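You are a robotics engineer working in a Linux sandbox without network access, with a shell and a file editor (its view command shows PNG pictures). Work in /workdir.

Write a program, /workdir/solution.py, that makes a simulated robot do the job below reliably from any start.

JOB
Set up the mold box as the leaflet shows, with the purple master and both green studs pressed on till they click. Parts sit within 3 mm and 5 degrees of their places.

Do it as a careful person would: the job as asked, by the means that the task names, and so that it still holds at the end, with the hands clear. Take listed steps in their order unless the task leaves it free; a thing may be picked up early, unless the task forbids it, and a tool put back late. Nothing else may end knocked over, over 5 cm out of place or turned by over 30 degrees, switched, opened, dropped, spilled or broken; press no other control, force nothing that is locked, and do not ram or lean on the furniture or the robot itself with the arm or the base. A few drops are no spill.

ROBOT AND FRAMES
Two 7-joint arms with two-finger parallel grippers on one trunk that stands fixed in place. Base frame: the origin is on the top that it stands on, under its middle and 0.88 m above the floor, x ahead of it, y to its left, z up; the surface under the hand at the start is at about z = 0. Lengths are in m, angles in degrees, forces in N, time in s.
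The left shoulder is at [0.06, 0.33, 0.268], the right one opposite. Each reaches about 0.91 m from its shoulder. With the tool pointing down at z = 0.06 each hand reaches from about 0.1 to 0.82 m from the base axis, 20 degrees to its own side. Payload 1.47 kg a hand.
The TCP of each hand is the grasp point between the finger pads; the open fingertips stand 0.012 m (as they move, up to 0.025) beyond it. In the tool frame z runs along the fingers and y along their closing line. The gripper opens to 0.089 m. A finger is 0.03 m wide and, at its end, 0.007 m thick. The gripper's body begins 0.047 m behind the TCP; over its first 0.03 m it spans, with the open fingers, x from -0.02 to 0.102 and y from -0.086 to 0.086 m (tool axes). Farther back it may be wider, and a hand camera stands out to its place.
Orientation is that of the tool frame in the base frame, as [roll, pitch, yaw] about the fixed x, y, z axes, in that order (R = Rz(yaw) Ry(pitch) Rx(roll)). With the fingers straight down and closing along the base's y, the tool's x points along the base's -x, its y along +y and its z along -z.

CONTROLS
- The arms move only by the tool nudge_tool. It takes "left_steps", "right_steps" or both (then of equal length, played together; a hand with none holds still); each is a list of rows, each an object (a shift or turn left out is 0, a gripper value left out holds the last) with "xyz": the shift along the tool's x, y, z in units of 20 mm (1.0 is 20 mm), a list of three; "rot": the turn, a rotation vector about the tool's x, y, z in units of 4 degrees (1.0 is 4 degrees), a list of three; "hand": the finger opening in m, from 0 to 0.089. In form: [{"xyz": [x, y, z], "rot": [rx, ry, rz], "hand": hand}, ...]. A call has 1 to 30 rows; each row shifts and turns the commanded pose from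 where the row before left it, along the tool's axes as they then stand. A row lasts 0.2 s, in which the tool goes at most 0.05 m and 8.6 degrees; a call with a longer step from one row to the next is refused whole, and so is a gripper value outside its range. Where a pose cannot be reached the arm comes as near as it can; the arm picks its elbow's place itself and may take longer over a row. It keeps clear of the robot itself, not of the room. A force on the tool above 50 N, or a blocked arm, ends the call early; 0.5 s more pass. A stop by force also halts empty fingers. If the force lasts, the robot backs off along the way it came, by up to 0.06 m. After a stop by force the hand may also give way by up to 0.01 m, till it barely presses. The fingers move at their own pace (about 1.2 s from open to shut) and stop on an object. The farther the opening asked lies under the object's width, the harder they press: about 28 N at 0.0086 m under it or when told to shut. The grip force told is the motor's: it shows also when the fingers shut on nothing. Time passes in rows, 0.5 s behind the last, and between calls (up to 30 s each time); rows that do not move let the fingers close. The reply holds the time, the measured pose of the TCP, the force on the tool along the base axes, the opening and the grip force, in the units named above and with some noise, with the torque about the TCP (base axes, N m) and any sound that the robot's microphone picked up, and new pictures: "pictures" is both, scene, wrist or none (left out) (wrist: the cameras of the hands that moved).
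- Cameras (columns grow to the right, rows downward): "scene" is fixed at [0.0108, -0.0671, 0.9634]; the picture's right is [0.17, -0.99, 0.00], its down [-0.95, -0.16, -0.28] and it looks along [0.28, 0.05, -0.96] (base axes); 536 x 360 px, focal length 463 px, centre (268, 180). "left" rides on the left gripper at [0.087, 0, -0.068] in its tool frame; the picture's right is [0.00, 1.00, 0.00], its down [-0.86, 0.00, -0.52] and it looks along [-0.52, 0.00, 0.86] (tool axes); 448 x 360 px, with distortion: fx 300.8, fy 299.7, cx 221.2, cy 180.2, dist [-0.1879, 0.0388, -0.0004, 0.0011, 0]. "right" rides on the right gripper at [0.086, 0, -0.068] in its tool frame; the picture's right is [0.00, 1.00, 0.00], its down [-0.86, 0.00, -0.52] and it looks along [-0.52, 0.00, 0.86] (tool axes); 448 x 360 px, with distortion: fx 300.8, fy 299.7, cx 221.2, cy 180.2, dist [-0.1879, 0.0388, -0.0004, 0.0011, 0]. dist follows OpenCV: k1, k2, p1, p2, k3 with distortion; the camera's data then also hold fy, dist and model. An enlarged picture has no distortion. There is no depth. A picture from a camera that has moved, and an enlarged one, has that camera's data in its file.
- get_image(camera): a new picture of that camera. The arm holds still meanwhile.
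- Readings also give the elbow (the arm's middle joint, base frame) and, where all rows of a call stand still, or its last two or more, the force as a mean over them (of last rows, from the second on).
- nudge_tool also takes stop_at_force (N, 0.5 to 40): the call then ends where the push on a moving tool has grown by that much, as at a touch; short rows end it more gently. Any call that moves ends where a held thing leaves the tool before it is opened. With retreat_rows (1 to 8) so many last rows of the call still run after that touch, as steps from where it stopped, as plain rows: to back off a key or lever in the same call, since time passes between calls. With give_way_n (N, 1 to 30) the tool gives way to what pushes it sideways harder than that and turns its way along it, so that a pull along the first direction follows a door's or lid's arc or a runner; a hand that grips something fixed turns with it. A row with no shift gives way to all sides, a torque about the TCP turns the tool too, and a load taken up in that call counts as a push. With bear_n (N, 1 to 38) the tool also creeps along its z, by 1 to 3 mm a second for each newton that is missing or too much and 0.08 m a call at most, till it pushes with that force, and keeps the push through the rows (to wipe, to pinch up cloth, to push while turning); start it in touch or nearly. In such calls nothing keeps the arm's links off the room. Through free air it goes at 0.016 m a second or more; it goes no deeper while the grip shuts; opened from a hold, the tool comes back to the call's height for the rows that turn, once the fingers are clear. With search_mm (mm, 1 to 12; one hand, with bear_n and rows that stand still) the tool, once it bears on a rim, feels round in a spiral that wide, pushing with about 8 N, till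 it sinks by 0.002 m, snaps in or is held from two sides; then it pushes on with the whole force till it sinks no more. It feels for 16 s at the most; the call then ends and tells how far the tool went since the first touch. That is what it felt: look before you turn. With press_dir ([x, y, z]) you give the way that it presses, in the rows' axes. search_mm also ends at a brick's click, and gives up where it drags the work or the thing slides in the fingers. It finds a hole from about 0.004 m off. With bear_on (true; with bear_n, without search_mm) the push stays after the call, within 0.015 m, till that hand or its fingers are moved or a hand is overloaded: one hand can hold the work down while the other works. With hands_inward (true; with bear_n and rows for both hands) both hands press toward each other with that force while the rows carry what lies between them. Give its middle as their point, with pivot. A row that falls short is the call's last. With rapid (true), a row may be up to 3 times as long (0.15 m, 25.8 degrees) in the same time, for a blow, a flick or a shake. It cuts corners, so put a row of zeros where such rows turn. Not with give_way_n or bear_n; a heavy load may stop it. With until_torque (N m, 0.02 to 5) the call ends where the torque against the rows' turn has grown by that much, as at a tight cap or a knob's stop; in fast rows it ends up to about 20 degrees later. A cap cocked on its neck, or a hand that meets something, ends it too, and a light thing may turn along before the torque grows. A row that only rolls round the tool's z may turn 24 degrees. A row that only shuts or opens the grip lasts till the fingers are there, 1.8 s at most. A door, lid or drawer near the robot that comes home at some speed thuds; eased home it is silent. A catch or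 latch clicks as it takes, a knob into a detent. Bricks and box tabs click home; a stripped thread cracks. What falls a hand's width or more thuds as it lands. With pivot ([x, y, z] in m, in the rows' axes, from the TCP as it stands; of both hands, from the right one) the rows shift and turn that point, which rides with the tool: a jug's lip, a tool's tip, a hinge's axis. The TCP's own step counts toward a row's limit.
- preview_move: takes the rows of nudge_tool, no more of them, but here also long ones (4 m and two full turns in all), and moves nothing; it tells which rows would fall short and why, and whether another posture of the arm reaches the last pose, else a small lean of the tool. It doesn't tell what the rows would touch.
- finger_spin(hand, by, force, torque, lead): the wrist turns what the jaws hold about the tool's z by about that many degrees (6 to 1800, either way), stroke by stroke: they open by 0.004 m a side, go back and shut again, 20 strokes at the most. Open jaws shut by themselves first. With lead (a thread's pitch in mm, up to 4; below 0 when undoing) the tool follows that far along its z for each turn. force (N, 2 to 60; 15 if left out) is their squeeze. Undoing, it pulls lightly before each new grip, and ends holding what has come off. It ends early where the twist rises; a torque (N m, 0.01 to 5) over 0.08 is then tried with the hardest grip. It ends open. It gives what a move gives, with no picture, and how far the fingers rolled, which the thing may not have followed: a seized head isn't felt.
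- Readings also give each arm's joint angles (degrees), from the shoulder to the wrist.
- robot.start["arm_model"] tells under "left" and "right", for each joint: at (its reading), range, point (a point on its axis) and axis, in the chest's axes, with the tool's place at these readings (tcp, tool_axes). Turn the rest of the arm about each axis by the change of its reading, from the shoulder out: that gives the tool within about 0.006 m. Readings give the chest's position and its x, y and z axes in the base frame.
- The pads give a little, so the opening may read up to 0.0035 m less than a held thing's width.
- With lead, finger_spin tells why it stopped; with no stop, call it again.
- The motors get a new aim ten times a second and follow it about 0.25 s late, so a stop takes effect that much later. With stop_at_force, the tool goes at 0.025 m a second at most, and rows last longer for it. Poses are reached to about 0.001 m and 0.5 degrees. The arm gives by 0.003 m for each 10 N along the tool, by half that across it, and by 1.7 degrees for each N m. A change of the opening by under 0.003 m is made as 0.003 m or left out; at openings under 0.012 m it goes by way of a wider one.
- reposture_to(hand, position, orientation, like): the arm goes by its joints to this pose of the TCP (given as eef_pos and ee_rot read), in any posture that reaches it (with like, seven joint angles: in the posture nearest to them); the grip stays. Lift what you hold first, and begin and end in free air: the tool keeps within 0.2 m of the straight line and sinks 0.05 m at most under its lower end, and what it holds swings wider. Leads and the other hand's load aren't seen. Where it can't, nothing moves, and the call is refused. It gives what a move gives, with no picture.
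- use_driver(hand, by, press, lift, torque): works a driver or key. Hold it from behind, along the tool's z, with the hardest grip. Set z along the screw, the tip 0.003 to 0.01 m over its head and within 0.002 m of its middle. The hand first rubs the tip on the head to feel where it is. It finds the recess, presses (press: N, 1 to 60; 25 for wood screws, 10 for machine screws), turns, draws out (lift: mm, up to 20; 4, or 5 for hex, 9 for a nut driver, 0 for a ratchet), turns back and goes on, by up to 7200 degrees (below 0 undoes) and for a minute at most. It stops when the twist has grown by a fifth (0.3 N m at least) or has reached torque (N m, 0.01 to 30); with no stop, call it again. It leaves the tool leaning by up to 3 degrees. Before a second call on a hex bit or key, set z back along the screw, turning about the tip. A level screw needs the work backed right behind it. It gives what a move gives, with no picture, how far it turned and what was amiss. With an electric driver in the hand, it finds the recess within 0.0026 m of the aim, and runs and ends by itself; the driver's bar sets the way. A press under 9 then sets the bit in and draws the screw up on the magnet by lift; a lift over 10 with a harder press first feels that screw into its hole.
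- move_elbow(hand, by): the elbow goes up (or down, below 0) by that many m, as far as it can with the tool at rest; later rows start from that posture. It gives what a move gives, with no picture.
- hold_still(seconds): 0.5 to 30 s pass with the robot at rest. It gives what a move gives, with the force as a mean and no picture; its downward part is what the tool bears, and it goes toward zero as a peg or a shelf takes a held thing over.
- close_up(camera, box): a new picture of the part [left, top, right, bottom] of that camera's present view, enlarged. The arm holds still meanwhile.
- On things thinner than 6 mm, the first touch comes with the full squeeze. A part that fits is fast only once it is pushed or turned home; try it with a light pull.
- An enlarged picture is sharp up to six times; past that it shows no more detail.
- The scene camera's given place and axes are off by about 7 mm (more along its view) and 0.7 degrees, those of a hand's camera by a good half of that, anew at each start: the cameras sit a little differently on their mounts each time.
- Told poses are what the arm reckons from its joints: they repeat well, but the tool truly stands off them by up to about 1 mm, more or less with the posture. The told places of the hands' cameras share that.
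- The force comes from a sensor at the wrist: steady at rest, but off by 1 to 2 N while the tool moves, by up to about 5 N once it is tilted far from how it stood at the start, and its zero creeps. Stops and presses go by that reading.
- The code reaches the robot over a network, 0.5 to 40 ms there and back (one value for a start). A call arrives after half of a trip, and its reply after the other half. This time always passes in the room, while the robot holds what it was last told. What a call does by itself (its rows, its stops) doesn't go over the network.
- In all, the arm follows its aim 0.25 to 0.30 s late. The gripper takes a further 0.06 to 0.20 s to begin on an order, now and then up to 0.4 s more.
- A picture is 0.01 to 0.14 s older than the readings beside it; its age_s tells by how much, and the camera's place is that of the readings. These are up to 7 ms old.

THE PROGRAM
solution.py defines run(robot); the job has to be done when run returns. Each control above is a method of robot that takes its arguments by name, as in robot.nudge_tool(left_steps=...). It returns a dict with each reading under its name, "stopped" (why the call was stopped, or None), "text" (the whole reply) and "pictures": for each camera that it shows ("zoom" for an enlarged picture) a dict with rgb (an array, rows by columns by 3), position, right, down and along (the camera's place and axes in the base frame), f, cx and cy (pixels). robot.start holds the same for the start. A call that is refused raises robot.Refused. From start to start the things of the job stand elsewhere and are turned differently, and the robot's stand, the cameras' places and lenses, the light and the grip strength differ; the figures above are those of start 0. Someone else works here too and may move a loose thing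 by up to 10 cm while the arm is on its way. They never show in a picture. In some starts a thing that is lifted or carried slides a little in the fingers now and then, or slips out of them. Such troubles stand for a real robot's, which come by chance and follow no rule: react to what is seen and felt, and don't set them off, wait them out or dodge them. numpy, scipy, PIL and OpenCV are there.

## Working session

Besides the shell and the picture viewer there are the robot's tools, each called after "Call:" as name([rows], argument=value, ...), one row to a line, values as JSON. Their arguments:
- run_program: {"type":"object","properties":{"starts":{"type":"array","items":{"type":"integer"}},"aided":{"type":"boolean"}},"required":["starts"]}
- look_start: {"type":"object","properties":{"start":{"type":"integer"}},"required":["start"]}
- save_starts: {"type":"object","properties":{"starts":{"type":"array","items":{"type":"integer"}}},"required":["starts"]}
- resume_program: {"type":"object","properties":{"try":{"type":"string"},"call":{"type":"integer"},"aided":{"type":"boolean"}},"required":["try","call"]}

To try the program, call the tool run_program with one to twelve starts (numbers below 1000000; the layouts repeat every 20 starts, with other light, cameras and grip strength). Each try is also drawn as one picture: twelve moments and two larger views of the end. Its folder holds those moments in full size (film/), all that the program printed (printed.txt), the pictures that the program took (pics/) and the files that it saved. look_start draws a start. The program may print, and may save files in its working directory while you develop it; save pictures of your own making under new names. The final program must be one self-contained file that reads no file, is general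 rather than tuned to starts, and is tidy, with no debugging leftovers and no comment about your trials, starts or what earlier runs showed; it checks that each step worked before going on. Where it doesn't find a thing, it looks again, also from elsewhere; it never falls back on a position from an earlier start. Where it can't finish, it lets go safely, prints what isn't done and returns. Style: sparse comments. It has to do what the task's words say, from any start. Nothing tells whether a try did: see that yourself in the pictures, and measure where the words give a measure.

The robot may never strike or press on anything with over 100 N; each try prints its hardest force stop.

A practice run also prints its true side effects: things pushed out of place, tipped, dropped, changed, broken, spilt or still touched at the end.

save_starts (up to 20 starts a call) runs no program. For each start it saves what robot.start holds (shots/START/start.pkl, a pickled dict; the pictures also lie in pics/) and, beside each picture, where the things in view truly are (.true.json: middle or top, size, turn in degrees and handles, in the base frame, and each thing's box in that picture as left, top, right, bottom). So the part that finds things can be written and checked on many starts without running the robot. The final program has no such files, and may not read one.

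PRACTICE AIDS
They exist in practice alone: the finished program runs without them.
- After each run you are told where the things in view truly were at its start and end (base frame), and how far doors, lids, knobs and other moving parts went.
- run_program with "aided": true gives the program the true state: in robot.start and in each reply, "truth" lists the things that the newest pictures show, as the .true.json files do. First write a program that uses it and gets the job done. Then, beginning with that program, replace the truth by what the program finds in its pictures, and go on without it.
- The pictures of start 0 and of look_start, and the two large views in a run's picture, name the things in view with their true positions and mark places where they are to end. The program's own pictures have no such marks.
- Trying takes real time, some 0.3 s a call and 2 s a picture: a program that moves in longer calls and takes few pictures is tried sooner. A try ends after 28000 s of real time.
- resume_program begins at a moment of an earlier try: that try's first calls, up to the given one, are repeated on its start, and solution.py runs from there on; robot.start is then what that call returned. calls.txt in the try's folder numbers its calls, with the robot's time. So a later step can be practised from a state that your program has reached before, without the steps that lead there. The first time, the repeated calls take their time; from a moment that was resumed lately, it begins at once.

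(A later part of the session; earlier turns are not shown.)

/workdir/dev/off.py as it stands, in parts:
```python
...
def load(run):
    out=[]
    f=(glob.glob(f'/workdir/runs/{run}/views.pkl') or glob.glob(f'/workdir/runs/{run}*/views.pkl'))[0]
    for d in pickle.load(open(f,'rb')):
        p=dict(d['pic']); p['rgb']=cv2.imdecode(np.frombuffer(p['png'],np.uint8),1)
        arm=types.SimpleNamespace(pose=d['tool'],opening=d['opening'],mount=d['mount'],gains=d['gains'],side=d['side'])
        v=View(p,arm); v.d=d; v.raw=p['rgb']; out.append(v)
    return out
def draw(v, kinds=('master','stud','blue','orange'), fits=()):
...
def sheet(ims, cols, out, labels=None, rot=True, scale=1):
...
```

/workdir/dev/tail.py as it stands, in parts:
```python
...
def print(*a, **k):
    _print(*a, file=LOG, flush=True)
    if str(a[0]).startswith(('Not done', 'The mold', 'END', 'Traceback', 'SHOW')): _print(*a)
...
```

Call:
run_program(starts=[0,1,3,4,7,9], aided=true)

```text
start 0: the program ran to its end; ended at 601 s after 396 calls; force stops 0; side effects: none; picture: runs/019_start0/film.png
truly, at the start (base frame, m): grooved base middle [0.288, 0.028, 0.022], turned -92.0 degrees; blue wall middle [0.261, 0.284, 0.036], turned -2.0 degrees; orange wall middle [0.281, -0.166, 0.036], turned -2.0 degrees; blue wall middle [0.259, 0.224, 0.036], turned -2.0 degrees; orange wall middle [0.279, -0.226, 0.036], turned -2.0 degrees; paperweight master middle [0.179, -0.002, 0.023], turned -149.0 degrees; locating stud middle [0.21, 0.152, 0.016], turned 177.0 degrees; locating stud middle [0.341, -0.079, 0.016], turned -3.0 degrees; paint shaker rubber cup middle [0.453, 0.23, 0.082], slid to -0.0 (shut 0.0, open 0.004); paint shaker plug middle [0.673, 0.15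, 0.24], turned -90.0 degrees; paint shaker middle [0.453, 0.23, 0.035], turned -90.0 degrees; paint shaker cord middle [0.627, 0.167, 0.062]; mold box leaflet middle [0.495, -0.06, 0.133], turned -90.0 degrees; resin stirrer head middle [0.396, 0.45, 0.299], slid to 0.0 (shut 0.0, open 0.11); ultraviolet lamp middle [0.418, -0.42, 0.048], turned -90.0 degrees; resin stirrer paddle middle [0.348, 0.45, 0.184], turned to 0.0 degrees (shut 0.0, open 360.0)
truly, at the end (base frame, m): grooved base middle [0.288, 0.028, 0.022], turned -92.0 degrees; blue wall middle [0.328, 0.026, 0.048], turned -92.0 degrees; orange wall middle [0.287, -0.012, 0.048], turned 178.0 degrees; blue wall middle [0.248, 0.029, 0.048], turned -92.0 degrees; orange wall middle [0.289, 0.068, 0.048], turned 178.0 degrees; paperweight master middle [0.288, 0.028, 0.041], turned -134.0 degrees; locating stud middle [0.313, 0.002, 0.036], turned 141.0 degrees; ink bottle middle [0.568, -0.35, 0.578], turned -110.0 degrees; ink bottle middle [0.569, -0.304, 0.578], turned -58.0 degrees; ink bottle middle [0.565, -0.397, 0.578], turned -108.0 degrees; ink bottle middle [0.567, -0.252, 0.578], turned -100.0 degrees; ink bottle middle [0.567, -0.445, 0.578], turned -112.0 degrees; ink bottle middle [0.566, -0.493, 0.578], turned -91.0 degrees; resin stirrer head middle [0.396, 0.45, 0.299], slid to 0.0 (shut 0.0, open 0.11)
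truly, parts that move: paint shaker rubber cup slides from 0 (shut) to 4 (open) mm: -0 at the start, -0 to -0 on the way, -0 at the end; resin stirrer head slides from 0 (shut) to 110 (open) mm: 0 at the start, 0 to 0 on the way, 0 at the end; resin stirrer paddle turns from 0 (shut) to 360 (open) degrees: 0 at the start, 0 to 0 on the way, 0 at the end; resin stirrer power switch turns from 0 (shut) to 40 (open) degrees: -0 at the start, -0 to -0 on the way, -0 at the end; ultraviolet lamp tray slides from 0 (shut) to 130 (open) mm: 0 at the start, 0 to 0 on the way, 0 at the end; ultraviolet lamp start button slides from 0 (shut) to 3 (open) mm: -0 at the start, -0 to -0 on the way, -0 at the end; resin bench first stack first drawer slides from 0 (shut) to 380 (open) mm: 0 at the start, 0 to 0 on the way, 0 at the end
Not done, as the base was not found. Not in place: .
END calls 396 views 83 cpu 29

start 1: the program ran to its end; ended at 611 s after 391 calls; force stops 0; side effects: none; picture: runs/019_start1/film.png
truly, at the start (base frame, m): grooved base middle [0.275, 0.113, 0.022], turned -92.0 degrees; blue wall middle [0.247, 0.369, 0.036], turned -2.0 degrees; orange wall middle [0.268, -0.082, 0.036], turned -2.0 degrees; blue wall middle [0.246, 0.309, 0.036], turned -2.0 degrees; orange wall middle [0.267, -0.142, 0.036], turned -2.0 degrees; paperweight master middle [0.192, -0.037, 0.023], turned -143.0 degrees; locating stud middle [0.176, 0.275, 0.016], turned 134.0 degrees; locating stud middle [0.244, -0.014, 0.016], turned 36.0 degrees; paint shaker rubber cup middle [0.453, 0.33, 0.082], slid to -0.0 (shut 0.0, open 0.004); mold box leaflet middle [0.491, 0.039, 0.133], turned -91.0 degrees; paint shaker plug middle [0.673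, 0.25, 0.24], turned -90.0 degrees; paint shaker middle [0.453, 0.33, 0.035], turned -90.0 degrees; ultraviolet lamp middle [0.418, -0.32, 0.048], turned -90.0 degrees; resin stirrer plug middle [0.673, 0.45, 0.24], turned -90.0 degrees; ultraviolet lamp start button middle [0.368, -0.385, 0.1], slid to -0.0 (shut 0.0, open 0.003); ultraviolet lamp tray middle [0.375, -0.32, 0.019], slid to 0.0 (shut 0.0, open 0.13)
truly, at the end (base frame, m): grooved base middle [0.275, 0.113, 0.022], turned -92.0 degrees; blue wall middle [0.315, 0.111, 0.048], turned -92.0 degrees; orange wall middle [0.273, 0.073, 0.048], turned -1.0 degrees; blue wall middle [0.235, 0.114, 0.048], turned 88.0 degrees; orange wall middle [0.276, 0.153, 0.048], turned -2.0 degrees; paperweight master middle [0.275, 0.113, 0.041], turned -128.0 degrees; locating stud middle [0.3, 0.086, 0.036], turned -64.0 degrees; ink bottle middle [0.567, -0.345, 0.578], turned -112.0 degrees; ink bottle middle [0.565, -0.297, 0.578], turned -108.0 degrees; ink bottle middle [0.566, -0.393, 0.578], turned -91.0 degrees; ink bottle middle [0.568, -0.25, 0.578], turned -110.0 degrees; ink bottle middle [0.569, -0.204, 0.578], turned -58.0 degrees; ink bottle middle [0.567, -0.152, 0.578], turned -100.0 degrees
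truly, parts that move: paint shaker rubber cup slides from 0 (shut) to 4 (open) mm: -0 at the start, -0 to -0 on the way, -0 at the end; ultraviolet lamp start button slides from 0 (shut) to 3 (open) mm: -0 at the start, -0 to -0 on the way, -0 at the end; ultraviolet lamp tray slides from 0 (shut) to 130 (open) mm: 0 at the start, 0 to 0 on the way, 0 at the end; resin stirrer power switch turns from 0 (shut) to 40 (open) degrees: -0 at the start, -0 to -0 on the way, -0 at the end; resin stirrer paddle turns from 0 (shut) to 360 (open) degrees: 0 at the start, 0 to 0 on the way, 0 at the end
Not done, as the base was not found. Not in place: .
END calls 391 views 73 cpu 25

start 3: the program ran to its end; ended at 453 s after 328 calls; force stops 0; side effects: none; picture: runs/019_start3/film.png
truly, at the start (base frame, m): grooved base middle [0.207, 0.052, 0.022], turned 113.0 degrees; blue wall middle [0.228, 0.3, 0.036], turned 2.0 degrees; orange wall middle [0.277, -0.149, 0.036], turned 2.0 degrees; blue wall middle [0.23, 0.24, 0.036], turned 2.0 degrees; orange wall middle [0.279, -0.209, 0.036], turned 2.0 degrees; paperweight master middle [0.308, 0.195, 0.023], turned -66.0 degrees; locating stud middle [0.257, 0.333, 0.016], turned 88.0 degrees; locating stud middle [0.227, 0.324, 0.016], turned -91.0 degrees; mold box leaflet middle [0.489, -0.014, 0.133], turned -88.0 degrees; paint shaker rubber cup middle [0.453, 0.28, 0.082], slid to -0.0 (shut 0.0, open 0.004); resin stirrer paddle middle [0.348, 0.5, 0.184], turned to 0.0 degrees (shut 0.0, open 360.0); paint shaker plug middle [0.673, 0.2, 0.24], turned -90.0 degrees; paint shaker middle [0.453, 0.28, 0.035], turned -90.0 degrees; ultraviolet lamp middle [0.418, -0.37, 0.048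], turned -90.0 degrees; ultraviolet lamp start button middle [0.368, -0.435, 0.1], slid to -0.0 (shut 0.0, open 0.003); ultraviolet lamp tray middle [0.375, -0.37, 0.019], slid to 0.0 (shut 0.0, open 0.13)
truly, at the end (base frame, m): grooved base middle [0.207, 0.052, 0.022], turned 113.0 degrees; blue wall middle [0.244, 0.068, 0.048], turned -67.0 degrees; orange wall middle [0.277, -0.149, 0.036], turned 2.0 degrees; blue wall middle [0.171, 0.037, 0.048], turned -67.0 degrees; orange wall middle [0.279, -0.209, 0.036], turned 2.0 degrees; paperweight master middle [0.207, 0.052, 0.041], turned -95.0 degrees; locating stud middle [0.241, 0.039, 0.036], turned -38.0 degrees; locating stud middle [0.174, 0.065, 0.036], turned -35.0 degrees; ink bottle middle [0.565, -0.347, 0.578], turned -108.0 degrees; ink bottle middle [0.568, -0.3, 0.578], turned -110.0 degrees; ink bottle middle [0.567, -0.395, 0.578], turned -112.0 degrees; ink bottle middle [0.569, -0.254, 0.578], turned -58.0 degrees; ink bottle middle [0.566, -0.443, 0.578], turned -91.0 degrees; ink bottle middle [0.567, -0.202, 0.578], turned -100.0 degrees
truly, parts that move: paint shaker rubber cup slides from 0 (shut) to 4 (open) mm: -0 at the start, -0 to -0 on the way, -0 at the end; resin stirrer paddle turns from 0 (shut) to 360 (open) degrees: 0 at the start, 0 to 0 on the way, 0 at the end; ultraviolet lamp start button slides from 0 (shut) to 3 (open) mm: -0 at the start, -0 to -0 on the way, -0 at the end; ultraviolet lamp tray slides from 0 (shut) to 130 (open) mm: 0 at the start, 0 to 0 on the way, 0 at the end; resin stirrer power switch turns from 0 (shut) to 40 (open) degrees: -0 at the start, -0 to -0 on the way, -0 at the end
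Not done, as too many setbacks. Not in place: orange wall, orange wall.
END calls 328 views 71 cpu 18

start 4: the program ran to its end; ended at 516 s after 363 calls; force stops 0; side effects: none; picture: runs/019_start4/film.png
truly, at the start (base frame, m): grooved base middle [0.145, -0.1, 0.022], turned -9.0 degrees; blue wall middle [0.215, 0.245, 0.036], turned 0.0 degrees; orange wall middle [0.249, -0.205, 0.036], turned 0.0 degrees; blue wall middle [0.215, 0.185, 0.036], turned 0.0 degrees; orange wall middle [0.249, -0.265, 0.036], turned 0.0 degrees; paperweight master middle [0.126, 0.047, 0.02], turned 34.0 degrees; locating stud middle [0.26, -0.173, 0.016], turned 124.0 degrees; locating stud middle [0.329, -0.148, 0.016], turned 125.0 degrees; mold box leaflet middle [0.486, -0.079, 0.133], turned -90.0 degrees; ultraviolet lamp start button middle [0.318, -0.485, 0.1], slid to -0.0 (shut 0.0, open 0.003); ultraviolet lamp plug middle [0.622, -0.52, 0.24], turned -90.0 degrees; ultraviolet lamp middle [0.368, -0.42, 0.048], turned -90.0 degrees; paint shaker rubber cup middle [0.403, 0.23, 0.082], slid to -0.0 (shut 0.0, open 0.004); mold making board middle [0.235, -0.01, 0.01], turned -90.0 degrees; paint shaker cord middle [0.577, 0.167, 0.062]; paint shaker middle [0.403, 0.23, 0.035], turned -90.0 degrees
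truly, at the end (base frame, m): grooved base middle [0.183, -0.101, 0.022], turned -13.0 degrees; blue wall middle [0.193, -0.049, 0.048], turned -13.0 degrees; orange wall middle [0.209, -0.117, 0.068], turned -107.0 degrees; blue wall middle [0.176, -0.141, 0.048], turned -13.0 degrees; orange wall middle [0.25, -0.265, 0.036], turned 0.0 degrees; paperweight master middle [0.183, -0.101, 0.041], turned 141.0 degrees; locating stud middle [0.153, -0.12, 0.036], turned 66.0 degrees; locating stud middle [0.214, -0.081, 0.036], turned 72.0 degrees; ink bottle middle [0.518, -0.35, 0.578], turned -110.0 degrees; ink bottle middle [0.519, -0.304, 0.578], turned -58.0 degrees; ink bottle middle [0.515, -0.397, 0.578], turned -108.0 degrees; ink bottle middle [0.517, -0.252, 0.578], turned -100.0 degrees; ink bottle middle [0.517, -0.445, 0.578], turned -112.0 degrees; ink bottle middle [0.516, -0.493, 0.578], turned -91.0 degrees; resin stirrer head middle [0.346, 0.45, 0.299], slid to 0.0 (shut 0.0, open 0.11)
truly, parts that move: ultraviolet lamp start button slides from 0 (shut) to 3 (open) mm: -0 at the start, -0 to -0 on the way, -0 at the end; paint shaker rubber cup slides from 0 (shut) to 4 (open) mm: -0 at the start, -0 to -0 on the way, -0 at the end; ultraviolet lamp tray slides from 0 (shut) to 130 (open) mm: 0 at the start, 0 to 0 on the way, 0 at the end; resin stirrer head slides from 0 (shut) to 110 (open) mm: 0 at the start, 0 to 0 on the way, 0 at the end; resin stirrer paddle turns from 0 (shut) to 360 (open) degrees: 0 at the start, 0 to 0 on the way, 0 at the end; resin stirrer power switch turns from 0 (shut) to 40 (open) degrees: -0 at the start, -0 to -0 on the way, -0 at the end
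Not done, as too many setbacks. Not in place: orange wall, orange wall.
END calls 363 views 78 cpu 22

start 7: the program ran to its end; ended at 568 s after 451 calls; force stops 0; side effects: none; picture: runs/019_start7/film.png
truly, at the start (base frame, m): grooved base middle [0.3, -0.01, 0.022], turned -90.0 degrees; blue wall middle [0.265, 0.245, 0.036], turned 0.0 degrees; orange wall middle [0.299, -0.205, 0.036], turned 0.0 degrees; blue wall middle [0.265, 0.185, 0.036], turned 0.0 degrees; orange wall middle [0.299, -0.265, 0.036], turned 0.0 degrees; paperweight master middle [0.224, -0.155, 0.023], turned -79.0 degrees; locating stud middle [0.163, 0.195, 0.007], turned -111.0 degrees; locating stud middle [0.334, -0.103, 0.016], turned -49.0 degrees; paint shaker plug middle [0.673, 0.15, 0.24], turned -90.0 degrees; paint shaker rubber cup middle [0.453, 0.23, 0.082], slid to -0.0 (shut 0.0, open 0.004); mold box leaflet middle [0.517, -0.073, 0.133], turned -88.0 degrees; paint shaker middle [0.453, 0.23, 0.035], turned -90.0 degrees; paint shaker cord middle [0.627, 0.167, 0.062]; mold making board middle [0.285, -0.01, 0.01], turned -90.0 degrees; ultraviolet lamp middle [0.418, -0.42, 0.048], turned -90.0 degrees; ultraviolet lamp start button middle [0.368, -0.485, 0.1], slid to -0.0 (shut 0.0, open 0.003)
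truly, at the end (base frame, m): grooved base middle [0.298, -0.01, 0.022], turned -90.0 degrees; blue wall middle [0.338, -0.011, 0.048], turned -90.0 degrees; orange wall middle [0.305, -0.14, 0.036], turned 0.0 degrees; blue wall middle [0.258, -0.027, 0.048], turned -90.0 degrees; orange wall middle [0.299, -0.265, 0.036], turned 0.0 degrees; paperweight master middle [0.298, -0.01, 0.041], turned -32.0 degrees; locating stud middle [0.324, -0.035, 0.036], turned 5.0 degrees; locating stud middle [0.273, 0.016, 0.036], turned -68.0 degrees; ink bottle middle [0.568, -0.35, 0.578], turned -110.0 degrees; ink bottle middle [0.569, -0.304, 0.578], turned -58.0 degrees; ink bottle middle [0.565, -0.397, 0.578], turned -108.0 degrees; ink bottle middle [0.567, -0.252, 0.578], turned -100.0 degrees; ink bottle middle [0.567, -0.445, 0.578], turned -112.0 degrees; ink bottle middle [0.566, -0.493, 0.578], turned -91.0 degrees; resin stirrer head middle [0.396, 0.45, 0.299], slid to 0.0 (shut 0.0, open 0.11)
truly, parts that move: paint shaker rubber cup slides from 0 (shut) to 4 (open) mm: -0 at the start, -0 to -0 on the way, -0 at the end; ultraviolet lamp start button slides from 0 (shut) to 3 (open) mm: -0 at the start, -0 to -0 on the way, -0 at the end; ultraviolet lamp tray slides from 0 (shut) to 130 (open) mm: 0 at the start, 0 to 0 on the way, 0 at the end; resin stirrer power switch turns from 0 (shut) to 40 (open) degrees: -0 at the start, -0 to -0 on the way, -0 at the end; resin bench first stack first drawer slides from 0 (shut) to 380 (open) mm: 0 at the start, 0 to 0 on the way, 0 at the end; resin stirrer paddle turns from 0 (shut) to 360 (open) degrees: 0 at the start, 0 to 0 on the way, 0 at the end; resin stirrer head slides from 0 (shut) to 110 (open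) mm: 0 at the start, 0 to 0 on the way, 0 at the end
Not done, as too many setbacks. Not in place: orange wall, orange wall.
END calls 451 views 73 cpu 15

start 9: the program ran to its end; ended at 565 s after 391 calls; force stops 0; side effects: none; picture: runs/019_start9/film.png
truly, at the start (base frame, m): grooved base middle [0.207, 0.021, 0.022], turned 22.0 degrees; blue wall middle [0.255, 0.266, 0.036], turned -1.0 degrees; orange wall middle [0.285, -0.185, 0.036], turned -1.0 degrees; blue wall middle [0.255, 0.206, 0.036], turned -1.0 degrees; orange wall middle [0.284, -0.245, 0.036], turned -1.0 degrees; paperweight master middle [0.178, -0.225, 0.023], turned -106.0 degrees; locating stud middle [0.176, 0.235, 0.016], turned -52.0 degrees; locating stud middle [0.331, 0.03, 0.016], turned 110.0 degrees; paint shaker rubber cup middle [0.453, 0.23, 0.082], slid to -0.0 (shut 0.0, open 0.004); paint shaker plug middle [0.673, 0.15, 0.24], turned -90.0 degrees; paint shaker middle [0.453, 0.23, 0.035], turned -90.0 degrees; paint shaker cord middle [0.627, 0.167, 0.062]; mold box leaflet middle [0.517, -0.06, 0.133], turned -92.0 degrees; resin stirrer head middle [0.396, 0.45, 0.299], slid to 0.0 (shut 0.0, open 0.11); resin stirrer paddle middle [0.348, 0.45, 0.184], turned to 0.0 degrees (shut 0.0, open 360.0); ultraviolet lamp start button middle [0.368, -0.485, 0.1], slid to -0.0 (shut 0.0, open 0.003)
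truly, at the end (base frame, m): grooved base middle [0.219, 0.023, 0.022], turned 20.0 degrees; blue wall middle [0.232, -0.014, 0.048], turned 20.0 degrees; orange wall middle [0.181, 0.01, 0.048], turned -69.0 degrees; blue wall middle [0.204, 0.061, 0.048], turned 20.0 degrees; orange wall middle [0.256, 0.037, 0.048], turned -69.0 degrees; paperweight master middle [0.219, 0.023, 0.041], turned -91.0 degrees; locating stud middle [0.234, 0.056, 0.036], turned 3.0 degrees; ink bottle middle [0.568, -0.35, 0.578], turned -110.0 degrees; ink bottle middle [0.569, -0.304, 0.578], turned -58.0 degrees; ink bottle middle [0.565, -0.397, 0.578], turned -108.0 degrees; ink bottle middle [0.567, -0.252, 0.578], turned -100.0 degrees; ink bottle middle [0.567, -0.445, 0.578], turned -112.0 degrees; ink bottle middle [0.566, -0.493, 0.578], turned -91.0 degrees; resin stirrer head middle [0.396, 0.45, 0.299], slid to 0.0 (shut 0.0, open 0.11)
truly, parts that move: paint shaker rubber cup slides from 0 (shut) to 4 (open) mm: -0 at the start, -0 to -0 on the way, -0 at the end; resin stirrer head slides from 0 (shut) to 110 (open) mm: 0 at the start, 0 to 0 on the way, 0 at the end; resin stirrer paddle turns from 0 (shut) to 360 (open) degrees: 0 at the start, 0 to 0 on the way, 0 at the end; ultraviolet lamp start button slides from 0 (shut) to 3 (open) mm: -0 at the start, -0 to -0 on the way, -0 at the end; resin stirrer power switch turns from 0 (shut) to 40 (open) degrees: -0 at the start, -0 to -0 on the way, -0 at the end; ultraviolet lamp tray slides from 0 (shut) to 130 (open) mm: 0 at the start, 0 to 0 on the way, 0 at the end; resin bench first stack first drawer slides from 0 (shut) to 380 (open) mm: 0 at the start, 0 to 0 on the way, 0 at the end; resin bench first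 stack second drawer slides from 0 (shut) to 380 (open) mm: 0 at the start, 0 to 0 on the way, 0 at the end
Not done, as the base was not found. Not in place: .
END calls 391 views 82 cpu 24
```

```bash
cd /workdir/runs; for s in 0 1 9; do echo "== $s"; grep -n -E "Setback|STEP|seated|Not done|REFUSED" 019_start$s/log.txt | cut -c1-200; done; tail -25 019_start0/log.txt | cut -c1-220
```

```text
== 0
1:STEP #0 find_board [] t=0 cpu=0
2:STEP #14 calibrate [] t=28 cpu=1
4:STEP #31 calibrate [] t=57 cpu=2
6:STEP #47 find_parts [] t=80 cpu=2
8:STEP #54 fill ['master'] t=90 cpu=3
22:STEP #79 fill ['stud'] t=130 cpu=4
38:STEP #121 fill ['stud'] t=189 cpu=6
41:Setback: the fingers missed the stud
42:Setback: the stud is not where it was
60:STEP #181 fill ['blue'] t=267 cpu=8
71:  seated blue [0.2471 0.0293 0.0477] tilt 0 az -92 | err [-0.9  1.3 -0.3] true [0.248, 0.028, 0.048] yaw -92 tilt 0
72:STEP #209 fill ['blue'] t=301 cpu=10
83:  seated blue [0.3266 0.0271 0.0478] tilt 0 az -92 | err [-1.4  2.1 -0.2] true [0.328, 0.025, 0.048] yaw -92 tilt 0
84:STEP #236 fill ['orange'] t=337 cpu=10
100:  seated orange [ 0.2868 -0.0117  0.0486] tilt 0 az 178 | err [-0.2  0.3  0.6] true [0.287, -0.012, 0.048] yaw 178 tilt 0
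101:STEP #288 fill ['orange'] t=408 cpu=15
112:Not done, as the base was not found. Not in place: .
== 1
1:STEP #0 find_board [] t=0 cpu=0
2:STEP #11 calibrate [] t=22 cpu=1
4:STEP #27 calibrate [] t=50 cpu=2
6:STEP #44 find_parts [] t=74 cpu=2
8:STEP #51 fill ['master'] t=84 cpu=3
22:STEP #77 fill ['stud'] t=124 cpu=4
26:      #91 REFUSED reposture_to was refused: it found no way there; nothing moved {'hand': 'left', 'position': [0.259, 0.114, 0.138], 'orientation': [-180.0, -75.0, 0.0], 'like': [25.001, -39.093, 7
39:STEP #122 fill ['stud'] t=184 cpu=6
63:STEP #195 fill ['blue'] t=296 cpu=10
74:  seated blue [0.2353 0.1135 0.0479] tilt 0 az -92 | err [ 0.3 -2.5 -0.1] true [0.235, 0.116, 0.048] yaw 88 tilt 0
75:STEP #227 fill ['blue'] t=340 cpu=11
86:  seated blue [0.3143 0.112  0.048 ] tilt 0 az -91 | err [-0.7  1.  -0. ] true [0.315, 0.111, 0.048] yaw -91 tilt 0
87:STEP #259 fill ['orange'] t=387 cpu=12
101:  seated orange [0.2737 0.0732 0.0479] tilt 0 az 179 | err [ 0.7  0.2 -0.1] true [0.273, 0.073, 0.048] yaw -1 tilt 0
102:STEP #303 fill ['orange'] t=453 cpu=15
111:Not done, as the base was not found. Not in place: .
== 9
1:STEP #0 find_board [] t=0 cpu=0
2:STEP #14 calibrate [] t=29 cpu=1
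4:STEP #31 calibrate [] t=57 cpu=2
6:STEP #47 find_parts [] t=79 cpu=2
8:STEP #54 fill ['master'] t=88 cpu=3
24:STEP #93 fill ['stud'] t=144 cpu=4
27:Setback: the fingers missed the stud
28:Setback: the stud is not where it was
44:STEP #155 fill ['stud'] t=224 cpu=7
65:STEP #215 fill ['blue'] t=304 cpu=11
76:  seated blue [0.203  0.0608 0.0484] tilt 0 az -160 | err [-2.  -0.2  0.4] true [0.205, 0.061, 0.048] yaw 20 tilt 0
77:STEP #243 fill ['blue'] t=335 cpu=12
80:Setback: the blue wall slipped out of the fingers
92:  seated blue [ 0.2322 -0.0149  0.0482] tilt 0 az -159 | err [-1.8 -0.9  0.2] true [0.234, -0.014, 0.048] yaw 21 tilt 0
93:STEP #288 fill ['orange'] t=401 cpu=14
104:  seated orange [0.181  0.0086 0.0477] tilt 0 az 111 | err [ 0.  -1.4 -0.3] true [0.181, 0.01, 0.048] yaw -69 tilt 0
105:STEP #313 fill ['orange'] t=435 cpu=14
114:Not done, as the base was not found. Not in place: .
  HELD orange true-exp(tool) [-0.6  0.3 -0. ] tilt 0 exp 0 w 0.0059 gf 27.5
      #258 touch 3 at [0.3 0.1 4.7]
      #261 touch 7 at [ 0.1  0.  30.9]
      #264 touch 7 at [-0.2  0.2 31. ]
      #267 touch 7 at [ 0.3 -0.1 31.2]
      #270 touch 7 at [ 0.6 -0.6 30.4]
      #273 touch 7 at [-0.4 -0.1  4.8]
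  let go #273 [ 0.2856 -0.0125  0.0759] part [ 0.2855 -0.0125  0.0478] head 178 q [ -37.  -17.   94.  144.   27.   39. -144.]
  base [0.288  0.0283 0.0272] 178.2 0.06 [3] err [0.  0.3 0.2] true [0.288, 0.028, 0.022] yaw -92 tilt 0
  base [0.288  0.0283 0.0276] 178.2 0.05 [3] err [0.  0.3 0.6] true [0.288, 0.028, 0.022] yaw -92 tilt 0
  refine 0.32 n48 orange [ 0.2865 -0.0121  0.0486] tilt 0 az 179 | err [-0.5 -0.1  0.6] true [0.287, -0.012, 0.048] yaw 178 tilt 0
  seated orange [ 0.2868 -0.0117  0.0486] tilt 0 az 178 | err [-0.2  0.3  0.6] true [0.287, -0.012, 0.048] yaw 178 tilt 0
STEP #288 fill ['orange'] t=408 cpu=15
  refine 0.30 n48 orange [ 0.2793 -0.2277  0.036 ] tilt 0 az -2 | err [ 0.3 -0.7 -0. ] true [0.279, -0.227, 0.036] yaw -2 tilt 0
  refine 0.61 n48 orange [ 0.2793 -0.2265  0.036 ] tilt 0 az -1 | err [ 0.3  0.5 -0. ] true [0.279, -0.227, 0.036] yaw -2 tilt 0
  picked #298 right head -1 w 0.0059 in_hand [-0.0002 -0.      0.0282] q [-10. -51.  35. 165.  30.  64.   1.]
  base [0.288  0.0281 0.0277] 178.2 0.05 [3] err [-0.   0.1  0.7] true [0.288, 0.028, 0.022] yaw -92 tilt 0
  HELD orange true-exp(tool) [-0.   0.3 -0. ] tilt 4 exp 4 w 0.0059 gf 26.8
  base [0.2883 0.0276 0.0266] 178.2 0.04 [2] err [ 0.3 -0.4 -0.4] true [0.288, 0.028, 0.022] yaw -92 tilt 0
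  HELD orange true-exp(tool) [ 0.6 -0.4  0.5] tilt 0 exp 0 w 0.0059 gf 27.0
      #324 touch 3 at [0.3 0.2 5.5]
      #327 touch 7 at [0.1 0.1 4.9]
  let go #327 [0.2895 0.0677 0.0762] part [0.2897 0.0676 0.048 ] head 178 q [  61.   12.   -1.  130.    0.   38. -118.]
Not done, as the base was not found. Not in place: .
END calls 396 views 83 cpu 29
```

```bash
cd /workdir/runs; for s in 3 4 7; do echo "== $s"; grep -n -E "Setback|STEP|seated|Not done|REFUSED" 019_start$s/log.txt | cut -c1-200; done
```

```text
== 3
1:STEP #0 find_board [] t=0 cpu=0
2:STEP #14 calibrate [] t=28 cpu=1
4:STEP #31 calibrate [] t=57 cpu=2
6:STEP #47 find_parts [] t=79 cpu=2
8:STEP #54 fill ['master'] t=88 cpu=3
23:STEP #80 fill ['stud'] t=128 cpu=4
24:      #84 REFUSED reposture_to was refused: it found no way there; nothing moved {'hand': 'left', 'position': [0.229, 0.323, 0.128], 'orientation': [180.0, 0.0, 105.0], 'like': [-34.64, -82.194, 40
25:      #86 REFUSED reposture_to was refused: it found no way there; nothing moved {'hand': 'left', 'position': [0.229, 0.323, 0.128], 'orientation': [180.0, 0.0, 90.0], 'like': [-35.056, -82.508, 41
46:STEP #148 fill ['stud'] t=224 cpu=7
49:Setback: the stud does not rest as it did
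74:STEP #231 fill ['blue'] t=346 cpu=13
85:  seated blue [0.1709 0.0362 0.048 ] tilt 0 az -67 | err [-0.1 -0.8  0. ] true [0.171, 0.037, 0.048] yaw -67 tilt 0
86:STEP #262 fill ['blue'] t=383 cpu=15
97:  seated blue [0.2441 0.0679 0.0478] tilt 0 az -67 | err [ 0.1 -0.1 -0.2] true [0.244, 0.068, 0.048] yaw -67 tilt 0
98:STEP #289 fill ['orange'] t=418 cpu=15
101:Setback: the orange wall does not rest as it did
102:Setback: the orange wall is not where it was
105:Setback: the orange wall does not rest as it did
106:Setback: the orange wall is not where it was
109:Setback: the orange wall does not rest as it did
110:Setback: the orange wall is not where it was
113:Setback: the orange wall does not rest as it did
114:Setback: the orange wall is not where it was
115:Not done, as too many setbacks. Not in place: orange wall, orange wall.
== 4
1:STEP #0 find_board [] t=0 cpu=0
2:Setback: the left arm did not get there: None
3:STEP #20 calibrate [] t=42 cpu=2
5:STEP #37 calibrate [] t=69 cpu=3
7:STEP #55 find_parts [] t=93 cpu=4
9:STEP #62 fill ['master'] t=103 cpu=4
24:Setback: the master is not where it was
39:STEP #143 fill ['stud'] t=222 cpu=9
55:STEP #187 fill ['stud'] t=282 cpu=11
76:STEP #251 fill ['blue'] t=374 cpu=15
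88:  seated blue [ 0.1748 -0.1411  0.0484] tilt 0 az -13 | err [-1.2 -1.1  0.4] true [0.176, -0.14, 0.048] yaw -13 tilt 0
89:STEP #285 fill ['blue'] t=422 cpu=16
100:  seated blue [ 0.1933 -0.0608  0.0482] tilt 0 az -13 | err [3.3 0.2 0.2] true [0.19, -0.061, 0.048] yaw -13 tilt 0
101:STEP #318 fill ['orange'] t=469 cpu=17
107:Setback: the orange wall slipped out of the fingers
109:Setback: the orange wall is not where it was
110:Setback: the orange wall is not where it was
111:Setback: the orange wall is not where it was
112:Setback: the orange wall is not where it was
113:Setback: the orange wall is not where it was
114:Setback: the orange wall is not where it was
115:Setback: the orange wall is not where it was
116:Not done, as too many setbacks. Not in place: orange wall, orange wall.
== 7
1:STEP #0 find_board [] t=0 cpu=0
2:STEP #14 calibrate [] t=29 cpu=1
4:STEP #30 calibrate [] t=56 cpu=2
6:STEP #46 find_parts [] t=78 cpu=2
8:STEP #53 fill ['master'] t=87 cpu=3
22:STEP #82 fill ['stud'] t=129 cpu=4
38:STEP #123 fill ['stud'] t=182 cpu=6
39:      #128 REFUSED reposture_to was refused: it found no way there; nothing moved {'hand': 'left', 'position': [0.166, 0.195, 0.128], 'orientation': [180.0, 0.0, -120.0], 'like': [9.001, -86.028, 4
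40:      #129 REFUSED reposture_to was refused: it found no way there; nothing moved {'hand': 'left', 'position': [0.166, 0.195, 0.128], 'orientation': [-180.0, 0.0, -135.0], 'like': [13.326, -82.327,
41:      #133 REFUSED reposture_to was refused: it found no way there; nothing moved {'hand': 'left', 'position': [0.166, 0.187, 0.128], 'orientation': [180.0, 0.0, -0.0], 'like': [6.297, -86.82, 48.6
42:      #134 REFUSED reposture_to was refused: it found no way there; nothing moved {'hand': 'left', 'position': [0.166, 0.187, 0.128], 'orientation': [180.0, 0.0, -15.0], 'like': [9.057, -84.096, 46
48:Setback: the stud is not where it was
64:STEP #198 fill ['blue'] t=284 cpu=10
75:  seated blue [ 0.2594 -0.0101  0.0481] tilt 0 az -90 | err [-0.6  1.9  0.1] true [0.26, -0.012, 0.048] yaw -90 tilt 0
76:STEP #226 fill ['blue'] t=322 cpu=11
87:Setback: the blue wall does not sit right
98:  seated blue [ 0.3387 -0.0097  0.0479] tilt 0 az -90 | err [-1.3  0.3 -0.1] true [0.34, -0.01, 0.048] yaw -90 tilt 0
99:STEP #278 fill ['orange'] t=383 cpu=12
102:Setback: the orange wall does not rest as it did
103:Setback: the orange wall is not where it was
147:Setback: the orange wall did not go into its groove
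152:Setback: the orange wall does not rest as it did
153:Setback: the orange wall is not where it was
156:Setback: the orange wall does not rest as it did
157:Setback: the orange wall is not where it was
160:Setback: the orange wall does not rest as it did
161:Not done, as too many setbacks. Not in place: orange wall, orange wall.
```

```bash
cd /workdir/runs; sed -n 64,112p 019_start7/log.txt | cut -c1-200; echo; sed -n 98,104p 019_start3/log.txt | cut -c1-200; echo; sed -n 89,112p 019_start4/log.txt | cut -c1-220
```

```text
STEP #198 fill ['blue'] t=284 cpu=10
  refine 0.05 n48 blue [0.2634 0.1845 0.036 ] tilt 0 az -180 | err [-1.6 -0.5 -0. ] true [0.265, 0.185, 0.036] yaw 0 tilt 0
  refine 0.04 n48 blue [0.264  0.1847 0.036 ] tilt 0 az -180 | err [-1.  -0.3 -0. ] true [0.265, 0.185, 0.036] yaw 0 tilt 0
  picked #211 left head 0 w 0.0061 in_hand [-0.0001  0.      0.029 ] q [ -8. -54.  43. 163.  37.  67.   5.]
  base [ 0.2996 -0.0106  0.027 ] -179.9 0.03 [3] err [-0.4 -0.6  0. ] true [0.3, -0.01, 0.022] yaw -90 tilt 0
  HELD blue true-exp(tool) [ 1.7 -0.1 -0.2] tilt 0 exp 0 w 0.0061 gf 26.9
      #218 touch 3 at [ 1.  -0.7  4.8]
      #221 touch 7 at [ 0.1 -0.1  5.3]
  let go #221 [ 0.2597 -0.0109  0.0771] part [ 0.2596 -0.0107  0.0481] head -90 q [-34. -25.  95. 141.  37.  43. -58.]
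  base [ 0.2994 -0.01    0.0271] -179.8 0.03 [3] err [-0.6  0.   0.1] true [0.3, -0.01, 0.022] yaw -90 tilt 0
  refine 0.06 n48 blue [ 0.2588 -0.0123  0.0481] tilt 0 az -90 | err [-1.2 -0.3  0.1] true [0.26, -0.012, 0.048] yaw -90 tilt 0
  seated blue [ 0.2594 -0.0101  0.0481] tilt 0 az -90 | err [-0.6  1.9  0.1] true [0.26, -0.012, 0.048] yaw -90 tilt 0
STEP #226 fill ['blue'] t=322 cpu=11
  refine 0.05 n48 blue [0.2634 0.245  0.036 ] tilt 0 az -180 | err [-1.6 -0.  -0. ] true [0.265, 0.245, 0.036] yaw 0 tilt 0
  refine 0.22 n48 blue [0.2636 0.2445 0.036 ] tilt 0 az 180 | err [-1.4 -0.5 -0. ] true [0.265, 0.245, 0.036] yaw 0 tilt 0
  picked #237 left head 0 w 0.0061 in_hand [ 0.0002 -0.      0.0277] q [ -3. -55.  27. 169.  24.  65.   2.]
  base [ 0.2994 -0.01    0.0269] -179.8 0.03 [3] err [-0.6  0.  -0.1] true [0.3, -0.01, 0.022] yaw -90 tilt 0
  HELD blue true-exp(tool) [ 1.1  0.2 -0.4] tilt 0 exp 0 w 0.0061 gf 27.2
      #245 touch 3 at [-0.3 -0.5  5.2]
      #248 touch 7 at [ 0.5 -0.7  5.2]
  let go #248 [ 0.3399 -0.0103  0.0759] part [ 0.3399 -0.0105  0.0482] head -90 q [ 10.  12.  41. 134. -12.  38. -30.]
  base [ 0.299  -0.0098  0.027 ] -179.9 0.16 [3] err [-1.   0.2  0. ] true [0.3, -0.01, 0.022] yaw -90 tilt 0
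  refine 0.14 n48 blue [ 0.3386 -0.0125  0.048 ] tilt 0 az -90 | err [-1.4 -0.5  0. ] true [0.34, -0.012, 0.048] yaw -90 tilt 0
Setback: the blue wall does not sit right
  refine 0.12 n48 blue [ 0.3383 -0.0131  0.048 ] tilt 0 az -90 | err [-1.7 -1.1  0. ] true [0.34, -0.012, 0.048] yaw -90 tilt 0
  refine 0.32 n48 blue [ 0.3393 -0.0127  0.048 ] tilt 0 az -89 | err [-0.7 -0.7  0. ] true [0.34, -0.012, 0.048] yaw -90 tilt 0
  picked #263 left head -89 w 0.0061 in_hand [-0.0004  0.      0.0288] q [ 14.   1.  37. 130.  -0.  49. -38.]
  base [ 0.2991 -0.0101  0.0269] -179.7 0.04 [3] err [-0.9 -0.1 -0.1] true [0.3, -0.01, 0.022] yaw -90 tilt 0
  HELD blue true-exp(tool) [-1.  -0.4  2.2] tilt 0 exp 0 w 0.0061 gf 26.6
      #270 touch 3 at [-0.2 -0.9  7.3]
      #273 touch 7 at [ 0.2 -0.6  5.3]
  let go #273 [ 0.3393 -0.0109  0.0793] part [ 0.3393 -0.0105  0.0504] head -90 q [ 15.  10.  35. 134. -10.  38. -32.]
  base [ 0.2987 -0.0099  0.0269] -179.8 0.17 [3] err [-1.3  0.1 -0.1] true [0.3, -0.01, 0.022] yaw -90 tilt 0
  refine 0.12 n48 blue [ 0.3384 -0.0099  0.0479] tilt 0 az -90 | err [-1.6  0.1 -0.1] true [0.34, -0.01, 0.048] yaw -90 tilt 0
  seated blue [ 0.3387 -0.0097  0.0479] tilt 0 az -90 | err [-1.3  0.3 -0.1] true [0.34, -0.01, 0.048] yaw -90 tilt 0
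STEP #278 fill ['orange'] t=383 cpu=12
  refine 0.97 n48 orange [ 0.2993 -0.2069  0.036 ] tilt 0 az 179 | err [ 0.3 -1.9 -0. ] true [0.299, -0.205, 0.036] yaw 0 tilt 0
  refine 1.43 n48 orange [ 0.349  -0.2076  0.036 ] tilt 0 az 179 | err [50.  -2.6 -0. ] true [0.299, -0.205, 0.036] yaw 0 tilt 0
Setback: the orange wall does not rest as it did
Setback: the orange wall is not where it was
  refine 1.03 n48 orange [ 0.3002 -0.2062  0.036 ] tilt 0 az 180 | err [ 1.2 -1.2  0. ] true [0.299, -0.205, 0.036] yaw 0 tilt 0
  refine 0.43 n48 orange [ 0.2987 -0.2049  0.036 ] tilt 0 az -179 | err [-0.3  0.1  0. ] true [0.299, -0.205, 0.036] yaw 0 tilt 0
  picked #301 right head 1 w 0.0061 in_hand [ 0.0003 -0.      0.0282] q [-12. -44.  40. 160.  31.  60.   2.]
  base [ 0.3001 -0.0099  0.027 ] -179.8 0.01 [2] err [0.1 0.1 0. ] true [0.3, -0.01, 0.022] yaw -90 tilt 0
  HELD orange true-exp(tool) [-0.9  0.5 -0.3] tilt 0 exp 0 w 0.0061 gf 27.1
      #308 touch 3 at [0.2 0.3 5.1]
      #311 touch 7 at [ 0.8  0.5 33.5]
      #314 touch 7 at [ 0.6  0.8 33.6]
      #317 touch 7 at [ 0.3  0.4 33.6]

STEP #289 fill ['orange'] t=418 cpu=15
  refine 0.19 n48 orange [ 0.2775 -0.1485  0.036 ] tilt 0 az -178 | err [ 0.5  0.5 -0. ] true [0.277, -0.149, 0.036] yaw 2 tilt 0
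  refine 1.34 n48 orange [ 0.3508 -0.143   0.036 ] tilt 0 az -175 | err [73.8  6.  -0. ] true [0.277, -0.149, 0.036] yaw 2 tilt 0
Setback: the orange wall does not rest as it did
Setback: the orange wall is not where it was
  refine 0.51 n48 orange [ 0.2781 -0.15    0.036 ] tilt 0 az -176 | err [ 1.1 -1.   0. ] true [0.277, -0.149, 0.036] yaw 2 tilt 0
  refine 1.59 n48 orange [ 0.3487 -0.1466  0.036 ] tilt 0 az -179 | err [71.7  2.4  0. ] true [0.277, -0.149, 0.036] yaw 2 tilt 0

STEP #285 fill ['blue'] t=422 cpu=16
  refine 0.07 n48 blue [0.2164 0.2439 0.036 ] tilt 0 az 0 | err [ 0.4 -1.1 -0. ] true [0.216, 0.245, 0.036] yaw 0 tilt 0
  refine 0.11 n48 blue [0.2117 0.2464 0.036 ] tilt 0 az 0 | err [-4.3  1.4 -0. ] true [0.216, 0.245, 0.036] yaw 0 tilt 0
  picked #302 right head 0 w 0.0059 in_hand [ 0.0001 -0.      0.0286] q [ 59.  30.  20.  91. -11.  61.  81.]
  base [ 0.1839 -0.0996  0.0275] -102.7 0.07 [3] err [0.9 1.4 0.5] true [0.183, -0.101, 0.022] yaw -13 tilt 0
  HELD blue true-exp(tool) [-2.1  0.7 -2.4] tilt 1 exp 0 w 0.0059 gf 27.7
      #310 touch 3 at [0.6 0.3 3. ]
      #313 touch 7 at [-0.2 -0.1  5.1]
  let go #313 [ 0.1924 -0.0607  0.0752] part [ 0.1925 -0.0607  0.0466] head -13 q [ 52. -16.  14. 162.   7.  34.  72.]
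  base [ 0.1844 -0.0998  0.0272] -102.8 0.10 [3] err [1.4 1.2 0.2] true [0.183, -0.101, 0.022] yaw -13 tilt 0
  refine 0.07 n48 blue [ 0.1908 -0.0604  0.0482] tilt 0 az -13 | err [0.8 0.6 0.2] true [0.19, -0.061, 0.048] yaw -13 tilt 0
  seated blue [ 0.1933 -0.0608  0.0482] tilt 0 az -13 | err [3.3 0.2 0.2] true [0.19, -0.061, 0.048] yaw -13 tilt 0
STEP #318 fill ['orange'] t=469 cpu=17
  refine 0.57 n48 orange [ 0.2523 -0.2028  0.036 ] tilt 0 az 178 | err [ 2.3  2.2 -0. ] true [0.25, -0.205, 0.036] yaw 0 tilt 0
  refine 0.28 n48 orange [ 0.2514 -0.2034  0.036 ] tilt 0 az -180 | err [ 1.4  1.6 -0. ] true [0.25, -0.205, 0.036] yaw 0 tilt 0
  picked #328 right head -180 w 0.0059 in_hand [0.0002 0.     0.0286] q [  40.  -47.   -7.  168.   -6.   59. -142.]
  base [ 0.1844 -0.1     0.0267] -102.8 0.01 [2] err [ 1.4  1.  -0.3] true [0.183, -0.101, 0.022] yaw -13 tilt 0
  HELD orange true-exp(tool) [-1.4 -9.3 19.4] tilt 21 exp 0 w 0.0062 gf 27.1
Setback: the orange wall slipped out of the fingers
      #335 nudge_tool ['stopped in row 1 (right hand): the held thing left the tool; the commanded pose is now the measured one']
Setback: the orange wall is not where it was
Setback: the orange wall is not where it was
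Setback: the orange wall is not where it was
Setback: the orange wall is not where it was
```

```bash
cd /workdir/dev; cat off.py; cat ed.py
```

```text
import sys, pickle, types, glob
sys.path.insert(0,'/workdir/dev')
from main import *
np.set_printoptions(precision=4, suppress=True, linewidth=200)
def load(run):
    out=[]
    f=(glob.glob(f'/workdir/runs/{run}/views.pkl') or glob.glob(f'/workdir/runs/{run}*/views.pkl'))[0]
    for d in pickle.load(open(f,'rb')):
        p=dict(d['pic']); p['rgb']=cv2.imdecode(np.frombuffer(p['png'],np.uint8),1)
        arm=types.SimpleNamespace(pose=d['tool'],opening=d['opening'],mount=d['mount'],gains=d['gains'],side=d['side'])
        v=View(p,arm); v.d=d; v.raw=p['rgb']; out.append(v)
    return out
def draw(v, kinds=('master','stud','blue','orange'), fits=()):
    im=np.clip(v.rgb,0,255).astype(np.uint8).copy()
    im[~v.free]//=2
    for k in kinds:
        cs=cv2.findContours(colour_mask(v.rgb,k).astype(np.uint8),cv2.RETR_EXTERNAL,cv2.CHAIN_APPROX_NONE)[0]
        cv2.drawContours(im,cs,-1,(255,255,0),1)
    for k,T in fits:
        h=cv2.convexHull((v.pixels(carry(T,OUTLINES[k]))*16).astype(np.int32)); cv2.polylines(im,[h],True,(255,0,0),1,cv2.LINE_AA,4)
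    return im
def sheet(ims, cols, out, labels=None, rot=True, scale=1):
    ims=[np.ascontiguousarray(i[::-1,::-1] if rot else i) for i in ims]
    H=max(i.shape[0] for i in ims); W=max(i.shape[1] for i in ims)
    S=np.zeros((H*((len(ims)+cols-1)//cols),W*cols,3),np.uint8)
    for n,i in enumerate(ims):
        if labels: cv2.putText(i,str(labels[n]),(3,14),cv2.FONT_HERSHEY_SIMPLEX,0.5,(0,255,255),1)
        S[n//cols*H:n//cols*H+i.shape[0],n%cols*W:n%cols*W+i.shape[1]]=i
    if scale!=1: S=cv2.resize(S,None,fx=scale,fy=scale,interpolation=cv2.INTER_AREA)
    cv2.imwrite(out,S[...,::-1])
G,A,V,B,J=['/workdir/dev/src/'+x for x in ('1_geometry.py','2_arm.py','3_vision.py','4_bench.py','5_job.py')]
def sub(f,a,b):
    s=open(f).read(); assert s.count(a)==1,(f,a,s.count(a)); open(f,'w').write(s.replace(a,b))
def between(f,a,b,new):
    s=open(f).read(); i=s.index(a); j=s.index(b,i+1) if b else len(s); open(f,'w').write(s[:i]+new+s[j:])
```

```bash
cd /workdir/dev; cat > t1.py <<'E'
from off import *
ims=[];lab=[]
for run,lo,hi in (('019_start3',289,303),('019_start7',278,290),('019_start4',329,342)):
    for v in load(run):
        if lo<v.d['call']<=hi:
            ims.append(draw(v,('orange',)));lab.append('%s #%d %s'%(run[4:],v.d['call'],v.d['tag'][-2:]))
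print(lab)
sheet(ims[:12],4,'/workdir/v/a.png',lab)
E
python3 t1.py
```

```text
["start3 #291 ['refine', 'outline']", "start3 #295 ['refine', 'outline']", "start3 #297 ['refine', 'outline']", "start3 #298 ['refine', 'outline']", "start3 #300 ['refine', 'outline']", "start7 #284 ['refine', 'outline']", "start7 #288 ['refine', 'outline']", "start7 #290 ['refine', 'outline']", "start4 #331 ['g', 'measure_base']", "start4 #338 ['scan', 'overview']", "start4 #341 ['inspect', 'outline']", "start4 #342 ['inspect', 'outline']"]
```

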